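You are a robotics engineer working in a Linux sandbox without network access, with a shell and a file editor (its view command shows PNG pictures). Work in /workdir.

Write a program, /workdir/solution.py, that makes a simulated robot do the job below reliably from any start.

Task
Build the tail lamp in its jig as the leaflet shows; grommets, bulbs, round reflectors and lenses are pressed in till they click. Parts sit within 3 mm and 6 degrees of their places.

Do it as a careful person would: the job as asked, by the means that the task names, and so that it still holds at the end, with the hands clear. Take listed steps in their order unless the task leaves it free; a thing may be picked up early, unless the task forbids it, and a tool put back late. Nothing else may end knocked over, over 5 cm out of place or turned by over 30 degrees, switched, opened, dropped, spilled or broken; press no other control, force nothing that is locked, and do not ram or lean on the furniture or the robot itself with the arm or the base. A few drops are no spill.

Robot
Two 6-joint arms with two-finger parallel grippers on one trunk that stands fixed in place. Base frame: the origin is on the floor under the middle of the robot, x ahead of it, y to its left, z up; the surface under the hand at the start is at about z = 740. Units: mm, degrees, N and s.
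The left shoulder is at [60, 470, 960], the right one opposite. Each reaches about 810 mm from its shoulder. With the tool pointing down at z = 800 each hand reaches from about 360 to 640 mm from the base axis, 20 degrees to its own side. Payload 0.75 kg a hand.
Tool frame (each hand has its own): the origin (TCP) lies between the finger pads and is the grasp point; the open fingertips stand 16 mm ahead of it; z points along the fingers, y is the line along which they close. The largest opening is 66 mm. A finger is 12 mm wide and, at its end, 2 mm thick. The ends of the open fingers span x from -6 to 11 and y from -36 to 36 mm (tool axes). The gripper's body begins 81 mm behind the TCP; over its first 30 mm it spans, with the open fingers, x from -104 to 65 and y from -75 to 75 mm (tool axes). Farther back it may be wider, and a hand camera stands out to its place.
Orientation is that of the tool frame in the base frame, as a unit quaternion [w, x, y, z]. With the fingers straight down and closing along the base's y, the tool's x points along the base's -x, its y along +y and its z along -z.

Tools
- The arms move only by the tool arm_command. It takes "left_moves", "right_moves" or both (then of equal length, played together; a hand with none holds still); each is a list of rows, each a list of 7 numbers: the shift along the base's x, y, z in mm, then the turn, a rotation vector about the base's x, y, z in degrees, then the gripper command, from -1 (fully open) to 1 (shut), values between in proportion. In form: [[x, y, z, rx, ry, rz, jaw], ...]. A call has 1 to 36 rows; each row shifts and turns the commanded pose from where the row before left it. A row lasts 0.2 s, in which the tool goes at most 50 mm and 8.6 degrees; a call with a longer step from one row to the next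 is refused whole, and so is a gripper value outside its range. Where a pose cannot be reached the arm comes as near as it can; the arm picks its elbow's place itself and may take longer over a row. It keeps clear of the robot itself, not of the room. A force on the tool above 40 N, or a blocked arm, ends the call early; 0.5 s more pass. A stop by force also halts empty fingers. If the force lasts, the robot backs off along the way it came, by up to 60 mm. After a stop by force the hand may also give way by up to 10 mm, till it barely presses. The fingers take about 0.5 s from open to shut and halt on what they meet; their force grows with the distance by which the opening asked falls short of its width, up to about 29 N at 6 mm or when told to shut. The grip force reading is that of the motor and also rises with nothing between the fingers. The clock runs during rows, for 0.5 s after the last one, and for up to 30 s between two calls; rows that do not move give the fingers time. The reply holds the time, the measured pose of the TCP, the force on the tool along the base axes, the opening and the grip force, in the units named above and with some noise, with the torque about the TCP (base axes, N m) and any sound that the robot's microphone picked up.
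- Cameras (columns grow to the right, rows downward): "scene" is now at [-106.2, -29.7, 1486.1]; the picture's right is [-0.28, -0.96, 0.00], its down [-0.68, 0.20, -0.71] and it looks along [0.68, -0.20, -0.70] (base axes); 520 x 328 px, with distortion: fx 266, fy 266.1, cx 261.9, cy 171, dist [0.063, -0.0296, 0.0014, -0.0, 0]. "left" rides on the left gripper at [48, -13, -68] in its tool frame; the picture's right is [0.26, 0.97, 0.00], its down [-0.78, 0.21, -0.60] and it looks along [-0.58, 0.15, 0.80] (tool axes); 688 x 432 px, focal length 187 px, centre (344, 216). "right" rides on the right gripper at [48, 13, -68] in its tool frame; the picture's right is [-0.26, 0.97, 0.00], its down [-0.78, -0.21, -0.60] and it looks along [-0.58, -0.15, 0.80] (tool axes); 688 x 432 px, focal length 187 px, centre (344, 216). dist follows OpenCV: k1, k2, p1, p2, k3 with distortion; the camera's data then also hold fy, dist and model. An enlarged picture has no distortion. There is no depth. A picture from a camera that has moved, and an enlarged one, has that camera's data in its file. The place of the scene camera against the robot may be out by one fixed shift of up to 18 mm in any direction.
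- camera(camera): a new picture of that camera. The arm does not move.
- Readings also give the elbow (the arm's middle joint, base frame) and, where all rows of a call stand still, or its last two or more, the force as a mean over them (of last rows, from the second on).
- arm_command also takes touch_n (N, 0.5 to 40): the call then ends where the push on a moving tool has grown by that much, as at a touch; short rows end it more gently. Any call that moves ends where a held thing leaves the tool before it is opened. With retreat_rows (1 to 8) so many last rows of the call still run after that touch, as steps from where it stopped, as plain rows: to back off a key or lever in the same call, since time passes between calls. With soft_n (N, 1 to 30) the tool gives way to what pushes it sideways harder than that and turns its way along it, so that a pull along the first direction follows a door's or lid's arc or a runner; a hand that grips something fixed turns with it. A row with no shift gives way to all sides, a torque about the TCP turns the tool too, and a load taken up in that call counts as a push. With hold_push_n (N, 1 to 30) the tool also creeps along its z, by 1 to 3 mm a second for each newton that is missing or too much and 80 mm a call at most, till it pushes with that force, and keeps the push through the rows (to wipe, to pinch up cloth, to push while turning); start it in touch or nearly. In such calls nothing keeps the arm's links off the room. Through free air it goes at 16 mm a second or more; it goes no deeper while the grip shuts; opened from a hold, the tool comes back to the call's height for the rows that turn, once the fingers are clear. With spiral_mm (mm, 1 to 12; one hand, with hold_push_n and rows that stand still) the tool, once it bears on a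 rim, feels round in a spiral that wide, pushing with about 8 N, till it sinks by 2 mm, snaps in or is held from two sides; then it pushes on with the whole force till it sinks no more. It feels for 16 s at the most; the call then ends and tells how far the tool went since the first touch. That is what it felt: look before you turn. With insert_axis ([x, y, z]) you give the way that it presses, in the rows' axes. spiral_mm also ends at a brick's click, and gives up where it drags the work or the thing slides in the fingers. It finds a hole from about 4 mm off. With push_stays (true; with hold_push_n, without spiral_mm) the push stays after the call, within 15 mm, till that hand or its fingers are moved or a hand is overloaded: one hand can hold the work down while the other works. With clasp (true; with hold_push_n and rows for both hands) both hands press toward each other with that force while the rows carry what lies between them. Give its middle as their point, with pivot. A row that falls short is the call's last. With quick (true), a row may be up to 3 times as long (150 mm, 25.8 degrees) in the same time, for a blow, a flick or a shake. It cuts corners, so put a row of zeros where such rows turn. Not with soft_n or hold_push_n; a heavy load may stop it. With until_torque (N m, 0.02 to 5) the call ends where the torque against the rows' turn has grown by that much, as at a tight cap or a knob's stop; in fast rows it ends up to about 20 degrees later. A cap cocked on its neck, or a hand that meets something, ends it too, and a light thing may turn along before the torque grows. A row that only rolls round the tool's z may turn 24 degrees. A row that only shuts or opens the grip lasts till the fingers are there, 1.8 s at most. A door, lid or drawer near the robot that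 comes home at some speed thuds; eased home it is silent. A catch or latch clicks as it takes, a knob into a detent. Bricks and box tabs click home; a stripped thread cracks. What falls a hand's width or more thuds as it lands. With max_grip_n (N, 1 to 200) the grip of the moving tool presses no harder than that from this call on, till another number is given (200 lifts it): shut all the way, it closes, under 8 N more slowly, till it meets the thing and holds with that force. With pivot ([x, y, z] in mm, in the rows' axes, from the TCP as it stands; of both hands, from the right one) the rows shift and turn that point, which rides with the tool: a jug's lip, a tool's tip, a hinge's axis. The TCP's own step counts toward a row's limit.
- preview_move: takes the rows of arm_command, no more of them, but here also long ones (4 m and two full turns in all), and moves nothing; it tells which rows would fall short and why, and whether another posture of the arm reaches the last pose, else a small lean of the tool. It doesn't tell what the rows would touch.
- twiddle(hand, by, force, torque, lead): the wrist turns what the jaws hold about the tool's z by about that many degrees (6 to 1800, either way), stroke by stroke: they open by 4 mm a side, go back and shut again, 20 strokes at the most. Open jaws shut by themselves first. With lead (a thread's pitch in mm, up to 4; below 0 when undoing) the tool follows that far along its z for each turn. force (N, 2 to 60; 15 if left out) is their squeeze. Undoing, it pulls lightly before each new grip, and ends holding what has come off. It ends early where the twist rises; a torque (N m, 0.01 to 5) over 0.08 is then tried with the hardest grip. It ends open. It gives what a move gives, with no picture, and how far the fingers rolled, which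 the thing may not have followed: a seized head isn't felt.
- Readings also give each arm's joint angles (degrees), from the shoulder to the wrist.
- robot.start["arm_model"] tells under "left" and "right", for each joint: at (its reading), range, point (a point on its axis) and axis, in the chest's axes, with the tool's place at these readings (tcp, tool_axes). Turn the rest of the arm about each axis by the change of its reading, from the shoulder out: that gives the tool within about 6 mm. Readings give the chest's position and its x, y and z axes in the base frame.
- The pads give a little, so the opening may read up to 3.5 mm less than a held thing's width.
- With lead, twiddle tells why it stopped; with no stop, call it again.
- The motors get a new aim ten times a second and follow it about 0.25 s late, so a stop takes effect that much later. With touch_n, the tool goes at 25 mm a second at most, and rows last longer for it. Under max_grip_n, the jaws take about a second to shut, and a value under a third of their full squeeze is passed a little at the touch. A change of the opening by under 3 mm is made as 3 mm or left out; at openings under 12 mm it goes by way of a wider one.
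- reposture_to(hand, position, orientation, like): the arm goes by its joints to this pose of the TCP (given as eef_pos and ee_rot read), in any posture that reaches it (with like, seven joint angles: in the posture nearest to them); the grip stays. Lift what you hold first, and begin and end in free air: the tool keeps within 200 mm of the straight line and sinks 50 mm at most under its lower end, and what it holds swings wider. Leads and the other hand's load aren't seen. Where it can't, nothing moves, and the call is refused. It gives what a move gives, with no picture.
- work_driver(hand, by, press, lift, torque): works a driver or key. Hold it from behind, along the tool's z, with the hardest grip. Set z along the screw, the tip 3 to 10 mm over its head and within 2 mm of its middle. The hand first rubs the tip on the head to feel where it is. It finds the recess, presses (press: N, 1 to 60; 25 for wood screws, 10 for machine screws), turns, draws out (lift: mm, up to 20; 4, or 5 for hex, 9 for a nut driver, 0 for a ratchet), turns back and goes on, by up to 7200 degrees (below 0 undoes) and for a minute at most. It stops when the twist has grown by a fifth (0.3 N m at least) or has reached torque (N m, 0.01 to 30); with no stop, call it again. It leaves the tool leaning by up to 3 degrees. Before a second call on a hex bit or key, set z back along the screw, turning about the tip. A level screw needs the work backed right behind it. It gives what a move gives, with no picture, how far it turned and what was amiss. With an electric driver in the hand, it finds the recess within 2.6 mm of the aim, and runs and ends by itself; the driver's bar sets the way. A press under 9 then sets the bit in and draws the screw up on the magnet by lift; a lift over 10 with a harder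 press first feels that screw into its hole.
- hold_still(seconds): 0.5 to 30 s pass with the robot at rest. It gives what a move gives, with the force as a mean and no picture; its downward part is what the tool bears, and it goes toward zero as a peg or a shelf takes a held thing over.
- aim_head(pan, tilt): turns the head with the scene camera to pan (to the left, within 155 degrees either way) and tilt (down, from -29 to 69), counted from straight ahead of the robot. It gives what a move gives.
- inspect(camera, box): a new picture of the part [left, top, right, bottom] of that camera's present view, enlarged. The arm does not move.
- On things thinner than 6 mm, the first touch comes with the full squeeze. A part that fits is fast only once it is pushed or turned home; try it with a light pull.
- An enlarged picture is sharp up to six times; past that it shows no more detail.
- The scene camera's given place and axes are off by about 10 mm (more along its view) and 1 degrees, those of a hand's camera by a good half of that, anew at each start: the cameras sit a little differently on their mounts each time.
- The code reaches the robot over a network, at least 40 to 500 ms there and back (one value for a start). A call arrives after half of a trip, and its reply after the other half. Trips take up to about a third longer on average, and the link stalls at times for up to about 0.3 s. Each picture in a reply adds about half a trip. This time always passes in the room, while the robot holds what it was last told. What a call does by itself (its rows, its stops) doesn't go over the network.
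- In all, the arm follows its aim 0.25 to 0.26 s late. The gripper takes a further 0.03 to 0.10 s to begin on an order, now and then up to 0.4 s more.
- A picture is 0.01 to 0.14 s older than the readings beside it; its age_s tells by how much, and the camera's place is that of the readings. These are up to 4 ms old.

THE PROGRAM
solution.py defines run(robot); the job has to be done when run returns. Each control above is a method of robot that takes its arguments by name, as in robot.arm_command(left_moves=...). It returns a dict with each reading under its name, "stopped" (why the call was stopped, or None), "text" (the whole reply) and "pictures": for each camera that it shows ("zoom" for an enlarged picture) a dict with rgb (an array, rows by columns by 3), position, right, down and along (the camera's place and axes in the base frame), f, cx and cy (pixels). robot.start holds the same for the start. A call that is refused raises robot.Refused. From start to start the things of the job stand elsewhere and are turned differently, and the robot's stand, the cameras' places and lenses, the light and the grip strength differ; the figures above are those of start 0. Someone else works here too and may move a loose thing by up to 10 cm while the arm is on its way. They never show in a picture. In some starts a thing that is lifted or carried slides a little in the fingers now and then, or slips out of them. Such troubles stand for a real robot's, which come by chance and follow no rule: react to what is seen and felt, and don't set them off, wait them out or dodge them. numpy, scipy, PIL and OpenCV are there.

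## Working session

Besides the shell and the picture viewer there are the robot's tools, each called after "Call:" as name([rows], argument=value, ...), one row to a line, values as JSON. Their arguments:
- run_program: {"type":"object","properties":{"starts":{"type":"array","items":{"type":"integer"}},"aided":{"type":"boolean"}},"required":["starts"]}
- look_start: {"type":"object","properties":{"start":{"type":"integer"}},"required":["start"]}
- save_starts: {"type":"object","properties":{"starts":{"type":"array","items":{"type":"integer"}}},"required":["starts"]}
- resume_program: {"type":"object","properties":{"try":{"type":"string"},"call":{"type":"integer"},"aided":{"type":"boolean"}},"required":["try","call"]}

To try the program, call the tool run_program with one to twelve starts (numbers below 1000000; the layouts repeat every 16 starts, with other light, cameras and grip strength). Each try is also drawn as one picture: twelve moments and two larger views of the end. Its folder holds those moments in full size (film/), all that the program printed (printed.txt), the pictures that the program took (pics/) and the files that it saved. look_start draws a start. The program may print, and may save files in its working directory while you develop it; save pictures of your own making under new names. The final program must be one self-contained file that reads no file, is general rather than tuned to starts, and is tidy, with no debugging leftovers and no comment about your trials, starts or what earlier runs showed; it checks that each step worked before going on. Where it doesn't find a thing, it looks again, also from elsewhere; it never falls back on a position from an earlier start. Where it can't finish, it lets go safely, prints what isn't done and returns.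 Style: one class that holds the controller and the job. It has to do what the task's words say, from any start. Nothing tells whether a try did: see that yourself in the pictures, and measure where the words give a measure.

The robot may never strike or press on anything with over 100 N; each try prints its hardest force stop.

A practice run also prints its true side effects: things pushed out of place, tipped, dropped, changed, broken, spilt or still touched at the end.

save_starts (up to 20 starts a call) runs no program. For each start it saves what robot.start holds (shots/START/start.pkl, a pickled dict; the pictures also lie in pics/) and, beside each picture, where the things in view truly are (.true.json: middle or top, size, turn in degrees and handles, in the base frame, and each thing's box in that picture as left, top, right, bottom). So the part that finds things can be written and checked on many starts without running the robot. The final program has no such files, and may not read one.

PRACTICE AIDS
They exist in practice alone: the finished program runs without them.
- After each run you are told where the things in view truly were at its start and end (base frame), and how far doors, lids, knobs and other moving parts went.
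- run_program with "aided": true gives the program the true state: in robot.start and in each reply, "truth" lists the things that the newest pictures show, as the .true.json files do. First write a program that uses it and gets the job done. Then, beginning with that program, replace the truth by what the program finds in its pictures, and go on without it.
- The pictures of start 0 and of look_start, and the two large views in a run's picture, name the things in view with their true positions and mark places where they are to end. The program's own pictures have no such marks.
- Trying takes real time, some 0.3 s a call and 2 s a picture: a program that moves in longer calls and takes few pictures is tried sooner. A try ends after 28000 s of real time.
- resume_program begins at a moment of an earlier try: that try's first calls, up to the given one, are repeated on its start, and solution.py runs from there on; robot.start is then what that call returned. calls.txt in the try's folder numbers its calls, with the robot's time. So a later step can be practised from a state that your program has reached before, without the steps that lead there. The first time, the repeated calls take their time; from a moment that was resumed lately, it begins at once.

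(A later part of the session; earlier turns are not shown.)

```bash
cd /workdir && cat src/e_move.py src/f_plan.py src/g_job.py
```

```text
    # ------------------------------------------------------------ moving

    def tool(self, arm):
        return self.world(arm.tool)

    def pinch(self, arm):
        return apply(self.tool(arm), PINCH)

    def opening(self, arm):
        return self.reply[arm.hand + '_opening']

    def joints_for(self, arm, T):
        """The joint readings at which the tool truly is at T."""
        joints = inverse(arm.hand, inv(arm.links.parent.T) @ T @ inv(arm.tool.T))
        return joints - self.error_terms(joints - arm.links.errors[:6]) @ arm.links.errors

    def command(self, arm, aims, rest=0, **options):
        """Sends an arm through joint aims, one row each where that is slow enough; tells whether it got through."""
        rows, jaw = [], float(np.clip(1 - arm.jaw / 33, -1, 1))
        for joints in aims:
            T = forward(arm.hand, joints)
            step = np.r_[T[:3, 3] - arm.aim[:3, 3], rotvec(T @ inv(arm.aim))]
            parts = int(max(norm(step[:3]) / 48, norm(step[3:]) / 8.4)) + 1
            rows += [[*(step / parts).tolist(), jaw]] * parts
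            arm.aim = T
        rows += [[0, 0, 0, 0, 0, 0, jaw]] * rest
        for first in range(0, len(rows), 36):
            self.reply = self.robot.arm_command(**{arm.hand + '_moves': rows[first:first + 36]}, **options)
            self.follow(arm, self.reading(arm.hand))
            self.clicked |= any(sound in str(self.reply.get('heard')) for sound in ('click', 'snap'))
            if self.reply['stopped']:
                arm.aim = self.reading(arm.hand)
                return False
        return True

    def balance(self, joints):
        """The aim under which the joints stay at these readings."""
        return joints - DROOP - self.error_terms(joints)[:, 6:] @ SAG

    def trace(self, arm, path, rest=1):
        """Moves the tool through true poses, aiming each joint ahead by what its friction will hold back."""
        route = np.array([arm.links.joints] + [self.joints_for(arm, T) for T in path])
        ahead = (4 * np.diff(route, axis=0)).clip(-FRICTION, FRICTION)
        if not self.command(arm, [self.balance(q) + lead for q, lead in zip(route[1:], ahead)], rest):
            raise Setback(f'the {arm.hand} arm was stopped: {self.reply["stopped"]}')
        return arm.links.joints - route[-1]

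    def glide(self, arm, T, speed=10, rest=1):
        """A straight move at `speed` mm a row."""
        start = self.tool(arm)
        step = gap(start, T)
        rows = int(max(norm(step[:3]) / speed, norm(step[3:]) / 6)) + 1
        return self.trace(arm, [nudge(start, step * (k + 1) / rows) for k in range(rows)], rest)

    def settle(self, arm, T, within=0.8, point=PINCH, tries=6):
        """Moves through free air to T and corrects until a point of the tool is that near to its place."""
        for _ in range(tries):
            trust = 0.3 if norm(gap(self.tool(arm), T)) < 8 else 0.1
            self.glide(arm, T)
            arm.aim = nudge(arm.aim, trust * gap(T, self.tool(arm)).clip(-3, 3))
            if norm((apply(self.tool(arm), point) - apply(T, point)) * (1, 1, 0.5)) < within:
                break

    def grip(self, arm, opening, force=200):
        arm.jaw = min(opening, 66)
        if not self.command(arm, [], 3, max_grip_n=force):
            self.command(arm, [], 3)

    def travel(self, arm, goal, opening=None):
        """Goes up, across and down to a pose, high enough for the hand and its load to clear everything."""
        for other in self.arms.values():
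            if other is not arm and not other.parked:
                self.park(other)
        arm.parked = False
        self.cross(arm, goal, opening)

    def park(self, arm):
        self.cross(arm, pose(PARK[arm.hand]) @ turn(y=180))
        arm.parked = True

    def cross(self, arm, goal, opening=None):
        start, relief = self.tool(arm), self.relief(arm.held)[-1]
        first, last = inverse(arm.hand, start), inverse(arm.hand, goal)
        rows = int(max(norm(goal[:3, 3] - start[:3, 3]) / 36, norm(gap(start, goal)[3:]) / 7, abs(last - first).max() / 9)) + 1
        path = [forward(arm.hand, q) for q in np.linspace(first, last, rows + 1)]
        points = np.vstack([*hand_points(self.opening(arm)), hand_points(opening or self.opening(arm))[0]]
                           + ([apply(arm.held.T, arm.held.model.points)] if arm.held else []))
        lift = [(sample(relief.T, P[:, :2] - GRID) - P[:, 2]).max() + 10 for P in (apply(T, points) for T in path)]
        cruise = min(max(T[2, 3] + up for T, up in zip(path, lift)), BENCH + 230)
        path = [shift(z=max(cruise - T[2, 3], 0)) @ T for T in path]
        rise, fall = path[0][2, 3] - start[2, 3], path[-1][2, 3] - goal[2, 3]
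        path = path[:1] * (2 if rise > 5 else 0) + path[1:] + path[-1:] * int(fall > 15)
        if opening:
            arm.jaw = opening
        self.trace(arm, path + [shift(z=z) @ goal for z in np.linspace(fall, 0, int(np.ceil(fall / 20)) + 1)[1:]])

    def push(self, arm, T, force, rows=3):
        """Bears down with about that force while the tool, in touch, is kept over T."""
        joints = self.joints_for(arm, T)
        load = torques(arm.hand, joints, [0, 0, -force]) / STIFFNESS
        slip = (4 * (self.joints_for(arm, shift(z=-2) @ T) - arm.links.joints)).clip(-FRICTION, FRICTION)
        start, end = inverse(arm.hand, arm.aim), self.balance(joints) + load + slip
        return self.command(arm, np.linspace(start, end, rows + 1)[1:], 1)

    def ease(self, arm):
        """Takes the push off, so that nothing springs when the fingers open."""
        self.command(arm, [self.balance(arm.links.joints)], 1)

    # ------------------------------------------------------------ planning

    def relief(self, *but):
        """Height maps of all that stands on the bench, each grown by one of the margins."""
        height = np.full(GRID_SIZE, BENCH, 'f4')
        quads = np.concatenate([np.zeros((0, 4, 3))] + [
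            apply(W, solid.quads[solid.normals @ W[2, :3] > 0.15])
            for thing in self.known(*but) for W in [self.world(thing)] for solid in thing.model.shape])
        corners, tops = ((quads[..., 1::-1] - GRID[::-1]) * 8).round().astype('i4'), quads[..., 2].max(1)
        for k in np.argsort(tops):
            cv2.fillConvexPoly(height, corners[k], tops[k], shift=3)
        height = np.maximum(height, BENCH + self.clutter)
        return [cv2.dilate(height, disc(margin)) + margin for margin in MARGINS]

    @staticmethod
    def crowding(relief, tools, opening):
        """How near to things the hand comes at each of these poses: 0 when clear, infinite when it touches."""
        cost = np.zeros(len(tools))
        fingers, body = hand_points(opening)
        for points, levels in ((fingers, zip(relief, (0, 0, 0, 0), (np.inf, 2, 0.7, 0.2))),
                               (body, zip(relief[-1:] * 3, (0, 6, 15), (np.inf, 1, 0.3)))):
            P = points @ tools[:, :3, :3].transpose(0, 2, 1) + tools[:, None, :3, 3]
            for height, room, price in levels:
                cost[(P[..., 2] - sample(height.T, P[..., :2] - GRID) < room).any(1)] += price
        return cost

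    def pose_costs(self, relief, tools, opening):
        """For each hand, what it costs to come down on each of these tool poses; without a relief, reach alone."""
        slant, roll = 180 - lean(tools), np.degrees(np.arcsin(abs(tools[:, 2, 1]).clip(0, 1)))
        costs, fair = np.full((2, len(tools)), np.inf), np.flatnonzero((slant < 54) & (roll < 27))
        if len(fair):
            costs[:, fair] = ([np.maximum(strain(hand, tools[fair]), strain(hand, shift(z=30) @ tools[fair])) for hand in HANDS]
                              + (slant[fair] / 45) ** 4 + (roll[fair] / 20) ** 2)
        fair = np.flatnonzero(np.isfinite(costs).any(0))
        if relief:
            costs[:, fair] += self.crowding(relief, tools[fair], min(opening, 66))
        return costs

    def place_costs(self, relief, name, W, fitting=False):
        """For each hand and each grasp that differs by more than a likeness, the cost of having a part at W."""
        G = self.grasps[name]
        costs = self.pose_costs(relief, W @ G, HANDLING[name].width + (6 if fitting else 9))
        if fitting:
            tilt = np.degrees(np.arctan2(-G[:, 2, 0], -G[:, 2, 2]))
            costs = costs + ((tilt - (15 if 'bulb' in name else 5)) / 35) ** 2
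        return costs.reshape(2, KINDS[name].symmetry or 36, -1)

    def resting_places(self, relief, part):
        """Poses on free, flat spots where a part can be put down in order to take it anew."""
        model, height = part.model, relief[0]
        flat = (cv2.dilate(height, disc(1)) - cv2.erode(height, disc(1)) < 1) & (height < BENCH + 11) & (self.bench > 0)
        room = cv2.distanceTransform(flat.astype('u1'), cv2.DIST_L2, 3)[::5, ::5]
        free = room > norm(model.points[:, :2], axis=1).max() + 8
        spots, room, places = np.argwhere(free) * 5 + GRID, room[free], []
        if not len(spots):
            return places
        reach = np.array([norm(spots - SHOULDER[hand][:2], axis=1) for hand in HANDS])
        far = norm(spots - self.middle(part)[:2], axis=1)
        wishes = [reach.max(0)] + [abs(reach[k] - ideal) + 0.3 * far for k in (0, 1) for ideal in (380, 480)]
        tilts = [0] + [90] * (part.name.endswith('bulb') or part.name == 'reflector') + [66] * (part.name == 'bowl')
        for k in {np.argmin(wish - 2 * room.clip(0, 70)) for wish in wishes}:
            for tilt in tilts:
                for yaw in range(0, 360 if tilt else 360 // (model.symmetry or 360), 30):
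                    R = turn(z=yaw) @ turn(x=tilt) @ pose(-model.centre)
                    floor = height[tuple(spots[k] - GRID)]
                    places.append(shift(*spots[k], floor - apply(R, model.points)[:, 2].min()) @ R)
        return places

    def plan(self, part, seat):
        """The first leg of the cheapest way to the seat: the arm, the grasp, and where to put the part down, if at all."""
        relief, name = self.relief(part), part.name
        take = self.place_costs(relief, name, self.world(part))
        onward = [self.place_costs(relief, name, self.world(seat), True).min(1)]
        places = [None]
        if (take.min(1) + onward[0]).min() > REGRASP + 1:
            places += self.resting_places(relief, part)
        if len(places) > 1:
            stops = np.array([self.place_costs(relief, name, W).min(1) for W in places[1:]])
            rest = onward[0]
            for _ in range(3):
                through = stops + REGRASP + (stops + rest).min((1, 2), keepdims=True)
                rest = np.minimum(rest, through.min(0))
            onward += list(through)
        total = np.array(onward) + take.min(1)
        place, hand, grasp = np.unravel_index(total.argmin(), total.shape)
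        return Record(cost=total.min(), part=part, seat=seat, arm=self.arms[HANDS[hand]], stop=places[place],
                      grasp=self.grasps[name][take[hand, :, grasp].argmin() * total.shape[2] + grasp])

    def release_pose(self, arm, W):
        """The likeness of the held part with which the hand best puts it at W."""
        options = likenesses(arm.held.model)
        costs = self.pose_costs(self.relief(arm.held), shift(z=1.5) @ W @ options @ inv(arm.held.T),
                                HANDLING[arm.held.name].width + 6)[HANDS.index(arm.hand)]
        return options[costs.argmin()] if np.isfinite(costs.min()) else None

    # ------------------------------------------------------------ looking round

    def survey(self):
        """Takes the hands out of the way and finds everything on the bench."""
        for arm in self.arms.values():
            if not arm.parked:
                self.park(arm)
        if not self.head.aimed:
            self.reply = self.robot.aim_head(pan=0, tilt=52)
        tiles = [self.robot.inspect(camera='scene', box=[x, y, x + 104, y + 65])['pictures']['zoom']
                 for y in (106, 167) for x in (108, 200, 292, 384)]
        if not self.head.aimed:
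            self.head.T, self.head.aimed = self.camera_pose(tiles[0]), True
        self.take_stock(make_view(self.head, *stitch(tiles)))

    def viewpoint(self, arm, target, azimuth, tilt, distance, slope):
        """The tool pose that has the hand's camera that far from a point, looking down on it at that slope."""
        heading = pose(target) @ turn(z=azimuth)
        eye = apply(heading @ turn(y=slope), [-distance, 0, 0])
        return pose(eye) @ turn(z=azimuth) @ turn(y=180 - tilt) @ pose(-arm.camera.T[:3, 3])

    def orient(self, view, *but):
        """Places a hand's picture by the large things that it shows."""
        eye = inv(self.world(view.camera))
        shown = [(len(outline(view, thing.model.shape, eye @ self.world(thing))[0]), thing)
                 for thing in self.known(*but) if thing.model.radius > 100 and thing.parent is not view.camera.parent]
        return [thing for count, thing in sorted(shown, key=lambda item: -item[0])[:2]
                if count > 100 and self.observe(view, thing)]

    def calibrate(self, arm):
        """Learns where the hand's camera sits by the fingers, and the arm's errors by the things on the bench."""
        landmark = self.housing if arm.hand == 'left' else self.trays[0]
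        for thing, swing, tilt, opening in ((self.jig, 0, 15, 66), (landmark, 30, 0, 24), (self.jig, -35, 30, 66),
                                            (landmark, -30, 25, 66), (self.jig, 40, 10, 66)):
            target = self.middle(thing if thing.found else self.jig)
            azimuth = bearing(target - SHOULDER[arm.hand]) + swing
            T = self.viewpoint(arm, target, azimuth, tilt, 230, 50)
            while strain(arm.hand, T) > 1 and norm(T[:2, 3] - SHOULDER[arm.hand][:2]) > 450:
                T[:2, 3] -= 10 * unit(T[:2, 3] - SHOULDER[arm.hand][:2])
            self.travel(arm, T, opening)
            if swing in (0, 30):
                fingers = kind(finger_shape(self.opening(arm))[:2])
                view = self.look(arm, apply(self.tool(arm), [4, 0, 0]), 25 + opening / 4)
                fit = self.sighting(view, arm.tool, fingers, lambda _: [])
                if fit.score > 0.35:
                    self.fuse(arm.camera, arm.tool, fit.T, fit.information)
            self.orient(self.look(arm))

    # ------------------------------------------------------------ handling

    def examine(self, arm, part, azimuth):
        """Looks at a loose part from the side and finds out just how it lies."""
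        centre, relief, options = self.middle(part), self.relief(), []
        for swing in (0, -30, 30, -60, 60, -100, 100):
            for tilt, slope in ((20, 42), (5, 50), (5, 65)):
                T = self.viewpoint(arm, centre, azimuth + swing, tilt, 165 + part.model.radius / 2, slope)
                eye = inv(T @ arm.camera.T)
                covered = hidden(apply(eye @ self.world(part), part.model.points[::7]),
                                 [(thing.model.shape, eye @ self.world(thing)) for thing in self.known(part)]).mean()
                options.append((min(strain(arm.hand, T), 50) + self.crowding(relief, T[None], 66)[0] + 4 * covered
                                + (swing / 70) ** 2 + slope / 50, T))
        self.travel(arm, min(options, key=lambda option: option[0])[1], 66)
        view = self.look(arm, centre, part.model.radius + 25)
        self.orient(view, part)
        if part.model.radius < 40:
            view.colours = colour_maps(view.rgb)
            self.unexplained(view, part)
            heart = apply(self.relative(arm.camera, part)[0], part.model.shape[0].centre)
            fit = self.recognise(view, part, project(view, heart))
            if fit.score < 0.35:
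                raise Setback(f'the {part.name} is not where it was seen')
            self.assume(part, fit.world, [10, 10, 0.6, 2 * fit.tilt, 2 * fit.tilt, 10])
            self.fuse(arm.camera, part, fit.T, fit.information)
        elif not self.observe(view, part):
            raise Setback(f'the {part.name} is not where it was seen')

    def holds(self, arm):
        return -5 < self.opening(arm) - HANDLING[arm.held.name].width < 3

    def take(self, arm, part, grasp):
        """Comes down on a part, shuts the fingers on it and checks by their opening that they have it."""
        width = HANDLING[part.name].width

        def above(height):
            T = self.world(part) @ grasp
            return pose(height * unit(np.eye(3)[2] - T[2, 1] * T[:3, 1])) @ T

        top = apply(self.world(part), part.model.points)[:, 2].max() - apply(above(0), PINCH)[2]
        self.travel(arm, above(top + 28), 66)
        self.loosen(part, [0.5, 0.5, 0, 0, 0, 0.5])
        if not self.observe(self.look(arm, self.middle(part), part.model.radius + 8), part):
            raise Setback(f'the {part.name} is not where it was seen')
        arm.jaw = min(width + 9, 66)
        self.settle(arm, above(top + 9), 1.5, tries=3)
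        self.settle(arm, above(0), 1.2, tries=3)
        self.grip(arm, 0, 8 if part.name == 'grommet' else 200)
        arm.held = part
        self.attach(part, arm.tool)
        if not self.holds(arm):
            raise Setback(f'the fingers did not close on the {part.name}')
        self.loosen(part, [0.7, 1.5, 0.5, 3, 2, 3], self.tool(arm) @ pose(PINCH))

    def lift(self, arm, height=30):
        self.glide(arm, shift(z=height) @ self.tool(arm), rest=0)

    def let_go(self, arm, parent=None):
        """Opens the fingers a little and draws them up and away."""
        part, arm.held = arm.held, None
        self.ease(arm)
        self.attach(part, parent)
        self.loosen(part, [1, 1, 2, 4, 4, 3])
        self.grip(arm, HANDLING[part.name].width + 6)
        self.lift(arm, 38)

    def offset(self, part, seat):
        """The shift of a part from its place, and the least turn that would bring it there."""
        D = inv(self.world(seat)) @ self.world(part)
        angle = norm(rotvec(likenesses(part.model) @ D), axis=1).min() if part.model.symmetry else lean(D)
        return D[:3, 3], angle

    def sight(self, arm, seat):
        """Measures the held part and its place in one picture."""
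        part = arm.held
        between = (self.middle(part) + self.world(seat)[:3, 3]) / 2
        view = self.look(arm, between, part.model.radius + 22)
        self.loosen(part, [0.3, 0.1, 0.3, 0.5, 2, 0.5], self.tool(arm) @ pose(PINCH))
        return self.observe(view, part), self.observe(view, seat.parent)
```

```bash
cd /workdir && cat dev/harness.py dev/x1.py dev/x2.py dev/x3.py dev/x4.py dev/base.py dev/ed.py dev/replay.py dev/t6.py dev/t4.py
```

```text
# ======================= dev harness
import pickle, time, sys, traceback, os, glob
np.set_printoptions(precision=1, suppress=True, linewidth=200)
NAMES = {'lamp jig': 'jig', 'lamp housing': 'housing', 'reflector bowl': 'bowl', 'steel collar': 'collar', 'round reflector': 'reflector', 'rubber grommet': 'grommet'}
LOG = open('dbg.txt', 'w')
def say(*a): print(*a, file=LOG, flush=True)
class Recorder:
    def __init__(s, robot): s.r = robot; s.start = robot.start; s.n = 0; s.truth = robot.start.get('truth'); s.f = open('log.pkl', 'wb'); s.put('start', {}, robot.start); s.clock = robot.start.get('clock', 0)
    def put(s, name, k, a):
        a = dict(a); a['pictures'] = {k: dict(p, rgb=None) for k, p in (a.get('pictures') or {}).items()}; pickle.dump((name, k, a), s.f); s.f.flush()
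    def __getattr__(s, name):
        def call(**k):
            a = getattr(s.r, name)(**k); s.n += 1; s.put(name, k, a); s.truth = a.get('truth') or s.truth; s.clock = a.get('clock', s.clock)
            t = a.get('text', '')
            if a.get('stopped') or 'sound' in t.lower() or 'heard' in t.lower(): say('   !!', s.n, a.get('stopped'), [l for l in t.split('\n') if 'sound' in l.lower() or 'heard' in l.lower()])
            return a
        return call
def overlay(view, items, name, crop=True):
    img = (255 * (view.rgb / 255) ** .75).astype('u1')
    for (shape, T, blk), col in zip(items, [(255, 0, 0), (0, 255, 0), (0, 255, 255)]):
        P, _, _ = outline(view, shape, T, blk, step=4); uv = (project(view, apply(T, P)) + .5).astype(int); img[uv[:, 1], uv[:, 0]] = col
    os.makedirs('o', exist_ok=True); cv2.putText(img, name, (4, 14), 0, .5, (255, 255, 0), 1); cv2.imwrite('o/' + name.split()[0] + '.jpg', img[:, :, ::-1], [1, 93])
class Dev(LampBuilder):
    def sighting(self, view, frame, model, around):
        T, H = self.relative(view.camera, frame); fit = super().sighting(view, frame, model, around); n = getattr(frame, 'name', 'fingers')
        if view.camera is not self.head:
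            say('  see', self.robot.n, n, 'sc %.2f' % fit.score, 'innov', gap(T, fit.T), 'sd', np.sqrt(np.diag(H @ self.covariance @ H.T)))
            overlay(view, [(model.shape, T, around(T)), (model.shape, fit.T, around(fit.T))], '%04d_%s %.2f' % (self.robot.n, n.replace(' ', ''), fit.score))
        return fit
    def recognise(self, view, thing, pixel):
        fit = super().recognise(view, thing, pixel)
        if view.camera is not self.head:
            T = self.relative(view.camera, thing)[0]; say('  rec', self.robot.n, thing.name, 'sc %.2f m %.2f' % (fit.score, fit.merit), 'lean %.0f' % lean(fit.world), 'moved', apply(fit.world, thing.model.centre) - self.middle(thing))
            overlay(view, [(thing.model.shape, T, []), (thing.model.shape, fit.T, [])], '%04d_R%s %.2f' % (self.robot.n, thing.name.replace(' ', ''), fit.score))
        return fit
    def take_stock(self, view):
        super().take_stock(view); eye = inv(self.world(self.head)); img = view.rgb.copy()
        B = [(x.model.shape, eye @ self.world(x)) for x in self.known()]
        for k, (m, T) in enumerate(B):
            P, _, _ = outline(view, m, T, B[:k] + B[k + 1:], step=1.5); uv = (project(view, apply(T, P)) + .5).astype(int); img[uv[:, 1], uv[:, 0]] = [(0, 255, 0), (0, 255, 255), (255, 0, 255), (255, 255, 0)][k % 4]
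        os.makedirs('o', exist_ok=True); cv2.imwrite('o/%04d_survey.jpg' % self.robot.n, img[:, :, ::-1], [1, 93]); say('survey', self.robot.n, 'missing', [x.name for x in self.things if not x.found])
    def err(self, thing):
        c = [t for t in self.robot.truth or [] if NAMES.get(t['name'], t['name']) == thing.name]
        if not c: return '?'
        t = min(c, key=lambda t: norm(self.middle(thing) - t['centre'])); W = self.world(thing)
        return '%s est-true %s yaw %.1f/%s tilt %.1f/%s' % (thing.name, self.middle(thing) - t['centre'], bearing(W[:, 0]), t.get('yaw'), lean(W), t.get('tilt'))
    def save(self):
        d = dict(self.__dict__); d.pop('robot'); d.pop('grasps'); d['reply'] = {k: x for k, x in self.reply.items() if k != 'pictures'}
        os.makedirs('st', exist_ok=True); pickle.dump(d, open('st/%d.pkl' % self.robot.n, 'wb')); say('STATE', self.robot.n, 't=%.0f' % self.robot.clock)
    @classmethod
    def load(cls, r, name, n):
        b = cls.__new__(cls); b.__dict__.update(pickle.load(open(f'/workdir/runs/{name}/st/{n}.pkl', 'rb'))); b.robot = r; r.n = n
        b.grasps = {name: grasps(name) for name in HANDLING}
        for t in b.things: t.model = KINDS[t.name]
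        return b
    def state(self, arm, tag=''):
        h = arm.hand; say(' ', tag, self.robot.n, 'pinch', self.pinch(arm), 'F', self.reply[h + '_ft_force'], 'open', self.opening(arm), self.reply[h + '_gripper_force'])
    def snap(self, arm, point, radius=45):
        whole = dict(f=266, cx=262, cy=171); c = apply(inv(self.world(self.head)), point); u = np.array([262, 171]) + 266 * c[:2] / c[2]
        self.robot.inspect(camera='scene', box=np.r_[u - (43, 27), u + (43, 27)].round().astype(int).tolist())
def run(robot):
    r = Recorder(robot)
    try: main(r)
    except Exception: traceback.print_exc(file=sys.stdout); traceback.print_exc(file=LOG)
def main(r):
    b=LampBuilder(r); rs=np.random.RandomState(1); D=[]
    for h in HANDS:
        arm=b.arms[h]; s=1 if h=='left' else -1
        for k in range(16):
            while True:
                a=s*rs.uniform(-55,5); d=rs.uniform(250,680); p=SHOULDER[h]+rot([0,0,a])@[d,0,rs.uniform(-100,-70)]
                T=pose(p)@turn(z=a+rs.uniform(-40,40))@turn(y=180-rs.uniform(0,35))
                if strain(h,T)<1 and p[0]<(400 if p[1]>250 else 540): break
            b.glide(arm,shift(z=30)@T,35); e=[]
            for j in range(4):
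                q0=arm.links.joints; b.settle(arm,T,tries=1); m=arm.links.joints-b.joints_for(arm,T); e.append(b.pinch(arm)-apply(T,PINCH)); D.append((h,j,q0,inverse(h,arm.aim),arm.links.joints,m,e[-1]))
        b.glide(arm,pose(PARK[h])@turn(y=180),35)
    pickle.dump(D,open('D.pkl','wb'))
    for j in range(4):
        E=np.array([d[6] for d in D if d[1]==j]); M=np.array([d[5] for d in D if d[1]==j]); S=np.array([np.sign(d[4]-d[5]-d[2]) for d in D if d[1]==j]); print(j,E.mean(0),E.std(0),'joint',M.std(0),(M*S).mean(0),'P(<.8)',np.mean(norm(E*(1,1,.5),axis=1)<.8))
    # print(os.getcwd(),os.path.exists('/workdir/NOTES.md'),os.cpu_count()); t=time.time(); [forward('left',np.ones(6)) for i in range(5000)]; print(time.time()-t)
def main(r):
    b=Dev(r); b.survey(); b.save()
    for h in HANDS:
        b.calibrate(b.arms[h]); say(h,b.arms[h].links.errors,gap(MOUNT[h],b.arms[h].camera.T),b.err(b.jig),b.err(b.housing))
    b.save()
    p=b.plan(b.housing,b.seats[0]); say(p.cost,p.arm.hand)
    b.take(p.arm,b.housing,p.grasp); b.state(p.arm,'took'); b.lift(p.arm); b.state(p.arm,'lifted'); b.observe(b.look(p.arm),b.housing); say(b.err(b.housing)); b.save()
def ins(b,arm,seat,mode='pos'):
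    part,how=arm.held,HANDLING[seat.name]
    like=b.release_pose(arm,b.world(seat))
    over=lambda h: shift(z=h)@b.world(seat)@like@inv(part.T)
    z=lambda: b.offset(part,seat)[0][2]
    def rep(t):
        d,a=b.offset(part,seat); say('  ',t,b.robot.n,'off',np.round(d,1),'ang %.1f'%a,'F',np.array(b.reply[arm.hand+'_ft_force']).round(),'op',b.opening(arm),'C'*b.clicked)
    b.clicked=False
    b.travel(arm,over(how.entry+25)); b.sight(arm,seat)
    b.settle(arm,over(how.entry+6),1.5,point=part.T[:3,3]); b.sight(arm,seat); rep('low'); b.save()
    for k in range(6):
        b.settle(arm,over(how.entry+3),1,point=part.T[:3,3],tries=3); rep('hover')
        b.push(arm,over(how.entry-1),3); rep('p3')
        for j in range(2):
            b.push(arm,over(z()),5); rep('p5')
            if z()<how.entry-3: break
        if z()<how.entry-3: break
    for F in (8,12,16,20,24,28):
        if F>how.push+4 or b.clicked: break
        b.push(arm,over(z()),F); rep('F%d'%F)
    b.ease(arm); b.sight(arm,seat); rep('seen')
    b.let_go(arm,seat.parent); part.seat=seat; seat.part=part
    v=b.look(arm,b.middle(part),part.model.radius+30); b.observe(v,seat.parent); b.observe(v,part); rep('end'); say(b.err(part)); b.save()
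def nxt(b,seat):
    p=min((b.plan(x,seat) for x in b.known() if x.name==seat.name and not x.seat),key=lambda p:p.cost); say('PLAN',seat.name,p.cost,p.arm.hand,p.stop is not None)
    T=b.world(p.part)@p.grasp; b.examine(p.arm,p.part,bearing(T[:,1])-90); say(b.err(p.part)); p=b.plan(p.part,seat); say('PLAN',p.cost,p.arm.hand,p.stop is not None)
    b.take(p.arm,p.part,p.grasp); b.state(p.arm,'took'); b.lift(p.arm); return p
def main(r):
    b=Dev.load(r,'018_start10',208); arm=b.arms['right']
    for k in (11,15,18,17):
        s=b.seats[k]; p=nxt(b,s); ins(b,p.arm,s)
import sys,glob,json,pickle,time,os
os.environ.setdefault('OMP_NUM_THREADS','1'); os.environ.setdefault('OPENBLAS_NUM_THREADS','1')
open('/tmp/_sol%d.py'%os.getpid(),'w').write(SRC:=''.join(open(f).read() for f in sorted(glob.glob('/workdir/src/*.py'))))
exec(compile(SRC,'/tmp/_sol%d.py'%os.getpid(),'exec'))
sys.path.insert(0,'/workdir')
from ortho import load
np.set_printoptions(precision=2,suppress=True,linewidth=170)
def campose(p):
    U,_,Vt=np.linalg.svd(np.c_[p['right'],p['down'],p['along']]); return pose(p['position'],U@Vt)
def oldsurvey(i):
    d=glob.glob(f'/workdir/runs/00[567]_start{i}')[0]
    return [load(f) for f in sorted(glob.glob(d+'/pics/*zoom.png'))],pickle.load(open(d+'/truth.pkl','rb'))
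def draw(view,bodies,sc=1,img=None,step=3,gamma=.75):
    img=cv2.resize((255*(view.rgb/255)**gamma).astype('u1'),None,fx=sc,fy=sc,interpolation=cv2.INTER_CUBIC) if img is None else img
    cols=[(0,255,0),(0,255,255),(255,0,255),(255,255,0)]
    for k,(m,T) in enumerate(bodies):
        P,D,_=outline(view,m,T,bodies[:k]+bodies[k+1:],step=step/sc)
        uv=((project(view,apply(T,P))+.5)*sc).astype(int); img[uv[:,1],uv[:,0]]=cols[k%4]
    return img
def sheet(I,cols,name='v/a.png',sc=1):
    I=[cv2.resize(i,None,fx=sc,fy=sc,interpolation=cv2.INTER_AREA) for i in I]
    h=max(i.shape[0] for i in I); w=max(i.shape[1] for i in I); M=np.zeros((-(-len(I)//cols)*h,cols*w,3),'u1')
    for k,i in enumerate(I): M[k//cols*h:k//cols*h+i.shape[0],k%cols*w:k%cols*w+i.shape[1]]=i
    cv2.imwrite(name,M[:,:,::-1])
def readlog(name):
    f=open(f'/workdir/runs/{name}/log.pkl','rb'); L=[]
    while True:
        try: L.append(pickle.load(f))
        except Exception: return L
def readpose(a,h):
    w,x,y,z=a[h+'_ee_rot']; return pose(a[h+'_eef_pos'],Rotation.from_quat([x,y,z,w]).as_matrix())
def sub(f,*pairs):
    f='/workdir/src/'+f+'.py' if '/' not in f else f; s=open(f).read()
    for a,b in zip(pairs[::2],pairs[1::2]):
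        assert s.count(a)==1,(s.count(a),a); s=s.replace(a,b)
    open(f,'w').write(s)
def redef(f,text,name=None):
    """replace function(s) by name"""
    import re
    f='/workdir/src/'+f+'.py'; s=open(f).read(); text=text.strip('\n')
    ind=re.match(r' *',text).group(); name=name or re.search(r"def (\w+)",text).group(1)
    m=re.search(r'^(%s@staticmethod\n)?%sdef %s\(.*\n(?:(?:%s .*)?\n)*'%(ind,ind,name,ind),s,re.M); assert m,name
    tail=len(m.group())-len(m.group().rstrip('\n'))
    open(f,'w').write(s[:m.start()]+text+'\n'*tail+s[m.end():])
# replay(run, hook): re-executes a run's own solution.py on its logged replies; hook(globals) may patch it
import tempfile
class Done(BaseException): pass
def replay(run,hook=None,upto=None,src=None):
    d=glob.glob(f'/workdir/runs/{run}*')[0]; L=readlog(os.path.basename(d)); pics=sorted(glob.glob(d+'/pics/*.png'),key=lambda f:int(os.path.basename(f).split('_')[0]))
    need=sum(len(a['pictures']) for n,k,a in L[1:]); pics=pics[len(pics)-need:]
    class Fake:
        start=L[0][2]; i=0
        def __getattr__(s,name):
            def call(**k):
                s.i+=1
                if s.i>=len(L) or (upto and s.i>upto): raise Done
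                n,k0,a=L[s.i]
                if n!=name: print('diverged at',s.i,n,name); raise Done
                a=dict(a,pictures={c:dict(p,rgb=cv2.imread(pics.pop(0))[:,:,::-1].copy()) for c,p in a['pictures'].items()}); return a
            return call
    for p in L[0][2]['pictures'].values(): p['rgb']=np.zeros((432,688,3),'u1')
    os.makedirs('/tmp/rp',exist_ok=True); t=tempfile.mkdtemp(dir='/tmp/rp'); os.chdir(t); G={'__name__':'sol'}; exec(compile(open(src or d+'/solution.py').read(),src or d+'/solution.py','exec'),G)
    if hook: hook(G)
    try: G['run'](Fake())
    except Done: pass
    os.chdir('/workdir'); return t
exec(open('dev/base.py').read())
def state(i):
    b=LampBuilder(Record(start=pickle.load(open(f'shots/{i}/start.pkl','rb')))); g=b.grasps; b.__dict__.update(pickle.load(open(f'v/state{i}.pkl','rb'))); b.grasps=g; return b
def tiltof(G): return np.degrees(np.arctan2(-G[2,0],-G[2,2]))
if __name__=='__main__':
  for i in map(int,sys.argv[1:]):
    b=state(i); t0=time.time(); out=[]
    if hasattr(b,'plan_slide'):
        p=b.plan_slide()
        if p: out.append('JIG %s %s->%s y%d %.0fs'%(p.arm.hand,b.middle(b.jig)[:2].round(),apply(p.goal,b.jig.model.centre)[:2].round(),gap(b.jig.T,p.goal)[5],time.time()-t0)); b.jig.T=p.goal
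    for s in b.seats:
        c=[b.plan(p,s) for p in b.known() if p.name==s.name and not p.seat][:1]
        if not c: out.append(s.name+'?'); continue
        p=min(c,key=lambda p:p.cost); out.append('%s:%s%d%s/%.1f'%(s.name[:1]+s.name[-1],p.arm.hand[0].upper(),tiltof(p.grasp),'*' if p.stop is not None else '',p.cost))
        p.part.T,p.part.parent,p.part.seat=s.T,s.parent,s
    print(i,*out,'%.0fs'%(time.time()-t0),flush=True)
exec(open('dev/base.py').read())
N={'lamp jig':'jig','lamp housing':'housing','reflector bowl':'bowl','steel collar':'collar','round reflector':'reflector'}
for i in map(int,sys.argv[1:]):
    tiles,tr=oldsurvey(i); b=LampBuilder(Record(start=pickle.load(open(f'shots/{i}/start.pkl','rb')))); b.head.T=campose(tiles[0]); t0=time.time()
    v=make_view(b.head,*stitch(tiles)); b.take_stock(v)
    j=tr[0]; b.fuse(None,b.jig,pose(j['centre'])@turn(z=j['yaw'])@pose(-b.jig.model.centre),np.diag([4,4,0,0,0,4.]))
    out=[]
    for t in tr:
        n=N.get(t['name'],t['name']); c=[x for x in b.known() if x.name==n]
        if n not in KINDS or not c: continue
        x=min(c,key=lambda x:norm(b.middle(x)-t['centre'])); W=b.world(x); P=apply(W,x.model.points); d=b.middle(x)-t['centre']; dt=lean(W)-t['tilt']
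        s=x.model.symmetry; dy=((bearing(W[:,0])-t['yaw']+180/s)%(360/s)-180/s) if s and t['tilt']<10 else 0
        if norm(d)>8 or abs(dt)>8 or abs(dy)>8: out.append('%s%s d%s tilt %d/%d dy %d sc %.2f'%(n,t['centre'][:2],d.round(),lean(W),t['tilt'],dy,x.fit.score))
    print(i,'%.0fs'%(time.time()-t0),'missing',[x.name for x in b.things if not x.found],'low',['%s %.2f %.2f'%(x.name,x.fit.score,x.fit.merit) for x in b.known() if x.fit.merit<.55],*['\n    '+o for o in out],flush=True)
    eye=inv(b.head.T); im=draw(v,[(x.model.shape,eye@b.world(x)) for x in b.known()],step=1.5,gamma=1)
    for x in b.known(): cv2.putText(im,'%s%d/%d'%(x.name[:1],100*x.fit.score,lean(x.T)),tuple(project(v,apply(eye,b.middle(x))).astype(int)+[12,-12]),0,.42,(0,0,255),1)
    cv2.imwrite(f'v/s{i}.png',im[:,:,::-1]); b.robot=None; b.reply={k:x for k,x in b.reply.items() if k!='pictures'}; pickle.dump(b.__dict__,open(f'v/state{i}.pkl','wb'))
```

```bash
cd /workdir && ls v | head -80; ls runs | tr '\n' ' '; python3 dev/t4.py 0 1 2 3 4 5 6 7 > /tmp/a.txt 2>&1 & cd /workdir; python3 dev/t4.py 8 9 10 11 12 13 14 15 > /tmp/b.txt 2>&1; wait; cut -c1-200 /tmp/a.txt /tmp/b.txt
```

```text
a.png
b.png
c4.txt
o1
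o2
s0.png
s1.png
s10.png
s11.png
s12.png
s13.png
s14.png
s15.png
s2.png
s3.png
s4.png
s5.png
s6.png
s7.png
s8.png
s9.png
scenes0.png
scenes1.png
state0.pkl
state1.pkl
state10.pkl
state11.pkl
state12.pkl
state13.pkl
state14.pkl
state15.pkl
state2.pkl
state3.pkl
state4.pkl
state5.pkl
state6.pkl
state7.pkl
state8.pkl
state9.pkl
views016.pkl
views017.pkl
views018.pkl
views019.pkl
002_start1 003_start0 004_start0 005_start0 005_start3 006_start1 006_start2 006_start4 006_start5 006_start6 006_start7 006_start8 007_start10 007_start11 007_start12 007_start13 007_start14 007_start15 007_start9 008_start0 009_start0 009_start10 009_start3 010_start0 011_start0 012_start0 013_start0 014_start0 014_start1 015_start2 016_start10 017_start10 018_start10 019_start10 0 32s missing [] low [] 
    amber bulb[316.0, -500.0] d[-3.  0. -0.] tilt 1/0 dy 21 sc 0.54 
    white bulb[501.0, -425.0] d[-2. -1. -0.] tilt 1/0 dy 21 sc 0.54 
    white bulb[345.0, -408.0] d[-1. -1. -0.] tilt 1/0 dy -26 sc 0.59 
    amber bulb[447.0, -558.0] d[-3. -1. -0.] tilt 0/0 dy -30 sc 0.58
1 34s missing [] low ['lens tray 0.58 0.54', 'amber bulb 0.38 0.49', 'amber bulb 0.42 0.44'] 
    bowl[720.0, -263.0] d[ -72. -225.   -4.] tilt 0/21 dy 0 sc 0.60 
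    bowl[728.0, -379.0] d[ -80. -109.   -5.] tilt 0/66 dy 0 sc 0.60 
    amber bulb[421.0, -446.0] d[ 1.  0. -0.] tilt 0/0 dy -24 sc 0.42 
    white bulb[619.0, -273.0] d[ 1. -0. -0.] tilt 0/0 dy 25 sc 0.53
2 34s missing [] low [] 
    white bulb[451.0, -356.0] d[-1. -1. -0.] tilt 1/0 dy -26 sc 0.59 
    white bulb[512.0, -473.0] d[-2. -2. -0.] tilt 1/0 dy -30 sc 0.53
3 37s missing [] low [] 
    collar[340.0, -479.0] d[-6.  5.  8.] tilt 0/0 dy 0 sc 0.64 
    white bulb[515.0, -392.0] d[-3.  1.  1.] tilt 80/90 dy 0 sc 0.52
4 32s missing [] low ['lens tray 0.55 0.50', 'bowl 0.61 0.51', 'bowl 0.43 0.44', 'amber bulb 0.43 0.53', 'amber bulb 0.38 0.51'] 
    bowl[706.0, -182.0] d[23. -0.  1.] tilt 69/22 dy 0 sc 0.43 
    bowl[720.0, -313.0] d[-68. -52.   5.] tilt 0/21 dy 0 sc 0.67 
    amber bulb[494.0, -203.0] d[-0. -0.  0.] tilt 1/0 dy -47 sc 0.43 
    white bulb[407.0, -379.0] d[-1. -0.  0.] tilt 1/0 dy -43 sc 0.59 
    amber bulb[550.0, -446.0] d[-2. -0. -0.] tilt 0/0 dy -25 sc 0.38
5 38s missing ['grommet'] low ['bowl 0.54 0.54', 'bowl 0.56 0.53', 'white bulb 0.34 0.31', 'amber bulb 0.43 0.50'] 
    amber bulb[514.0, -202.0] d[-3. -1.  0.] tilt 1/0 dy -44 sc 0.43 
    white bulb[632.0, -316.0] d[-173.  -61.   20.] tilt 0/90 dy 0 sc 0.55
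6 31s missing [] low ['lens tray 0.58 0.53', 'amber bulb 0.43 0.49', 'reflector 0.54 0.54', 'reflector 0.54 0.47'] 
    amber bulb[446.0, -219.0] d[-4.  1.  0.] tilt 1/0 dy 23 sc 0.43 
    white bulb[452.0, -323.0] d[-1. -1. -0.] tilt 2/0 dy -31 sc 0.65 
    white bulb[446.0, -366.0] d[-2. -1.  0.] tilt 1/0 dy 53 sc 0.60
7 24s missing [] low ['lens tray 0.56 0.50', 'amber bulb 0.41 0.48'] 
    amber bulb[383.0, -203.0] d[-1. -1.  0.] tilt 1/0 dy -9 sc 0.41 
    white bulb[486.0, -313.0] d[ 2. -0.  0.] tilt 1/0 dy 8 sc 0.55 
    white bulb[373.0, -281.0] d[ 1. -2.  0.] tilt 1/0 dy -31 sc 0.56
8 33s missing ['white bulb'] low ['lens tray 0.60 0.54', 'amber bulb 0.42 0.54'] 
    amber bulb[382.0, -308.0] d[1. 0. 0.] tilt 1/0 dy 45 sc 0.42 
    white bulb[349.0, -407.0] d[ 83. -62.   0.] tilt 0/0 dy -69 sc 0.70 
    white bulb[430.0, -466.0] d[ 2. -3. -2.] tilt 0/0 dy -42 sc 0.70
9 29s missing [] low [] 
    white bulb[612.0, -336.0] d[-14.   3.   9.] tilt 0/0 dy -25 sc 0.56 
    white bulb[349.0, -329.0] d[-3.  0.  0.] tilt 1/0 dy -22 sc 0.59
10 36s missing [] low ['lens tray 0.49 0.50', 'amber bulb 0.38 0.50'] 
    white bulb[612.0, -282.0] d[ 19.  -6. -10.] tilt 85/0 dy -43 sc 0.61
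11 33s missing [] low ['lens tray 0.49 0.51', 'bowl 0.44 0.49', 'amber bulb 0.40 0.52'] 
    white bulb[634.0, -283.0] d[ 17.  -7. -10.] tilt 85/0 dy -79 sc 0.62 
    white bulb[611.0, -362.0] d[-1. -0.  0.] tilt 1/0 dy 32 sc 0.52 
    amber bulb[652.0, -514.0] d[-3. -0.  0.] tilt 0/0 dy -14 sc 0.53
12 29s missing [] low ['lens tray 0.54 0.54'] 
    white bulb[537.0, -366.0] d[ 0. -0.  0.] tilt 2/0 dy 37 sc 0.56 
    white bulb[312.0, -366.0] d[ 0. -1.  0.] tilt 1/0 dy -8 sc 0.65 
    amber bulb[501.0, -518.0] d[-0.  0.  0.] tilt 1/0 dy 11 sc 0.56
13 34s missing ['grommet'] low ['amber bulb 0.41 0.55'] 
    collar[385.0, -480.0] d[-10.   7.   8.] tilt 0/0 dy 0 sc 0.61 
    amber bulb[498.0, -448.0] d[-2. -0.  0.] tilt 2/0 dy 8 sc 0.41
14 31s missing [] low ['amber bulb 0.43 0.49'] 
    white bulb[664.0, -434.0] d[ 19. -11. -11.] tilt 89/0 dy 15 sc 0.64 
    white bulb[500.0, -351.0] d[ 1. -1.  0.] tilt 1/0 dy 37 sc 0.58
15 40s missing [] low ['lens tray 0.61 0.54', 'collar 0.38 0.39', 'white bulb 0.46 0.54'] 
    collar[617.0, -483.0] d[-12.   6.   9.] tilt 71/71 dy 0 sc 0.38 
    white bulb[583.0, -343.0] d[ 0. -1.  0.] tilt 1/0 dy -33 sc 0.49
```

```bash
cd /workdir && python3 - <<'E'
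import cv2,numpy as np
for name,ids in (('a',[0,1,3,8]),):
    I=[cv2.imread(f'v/s{i}.png') for i in ids]; print(I[0].shape)
    I=[cv2.resize(i,(1500,500),interpolation=cv2.INTER_AREA) for i in I]
    cv2.imwrite(f'v/{name}.png',np.vstack(I[:3]))
E
```

```text
(603, 1866, 3)
```

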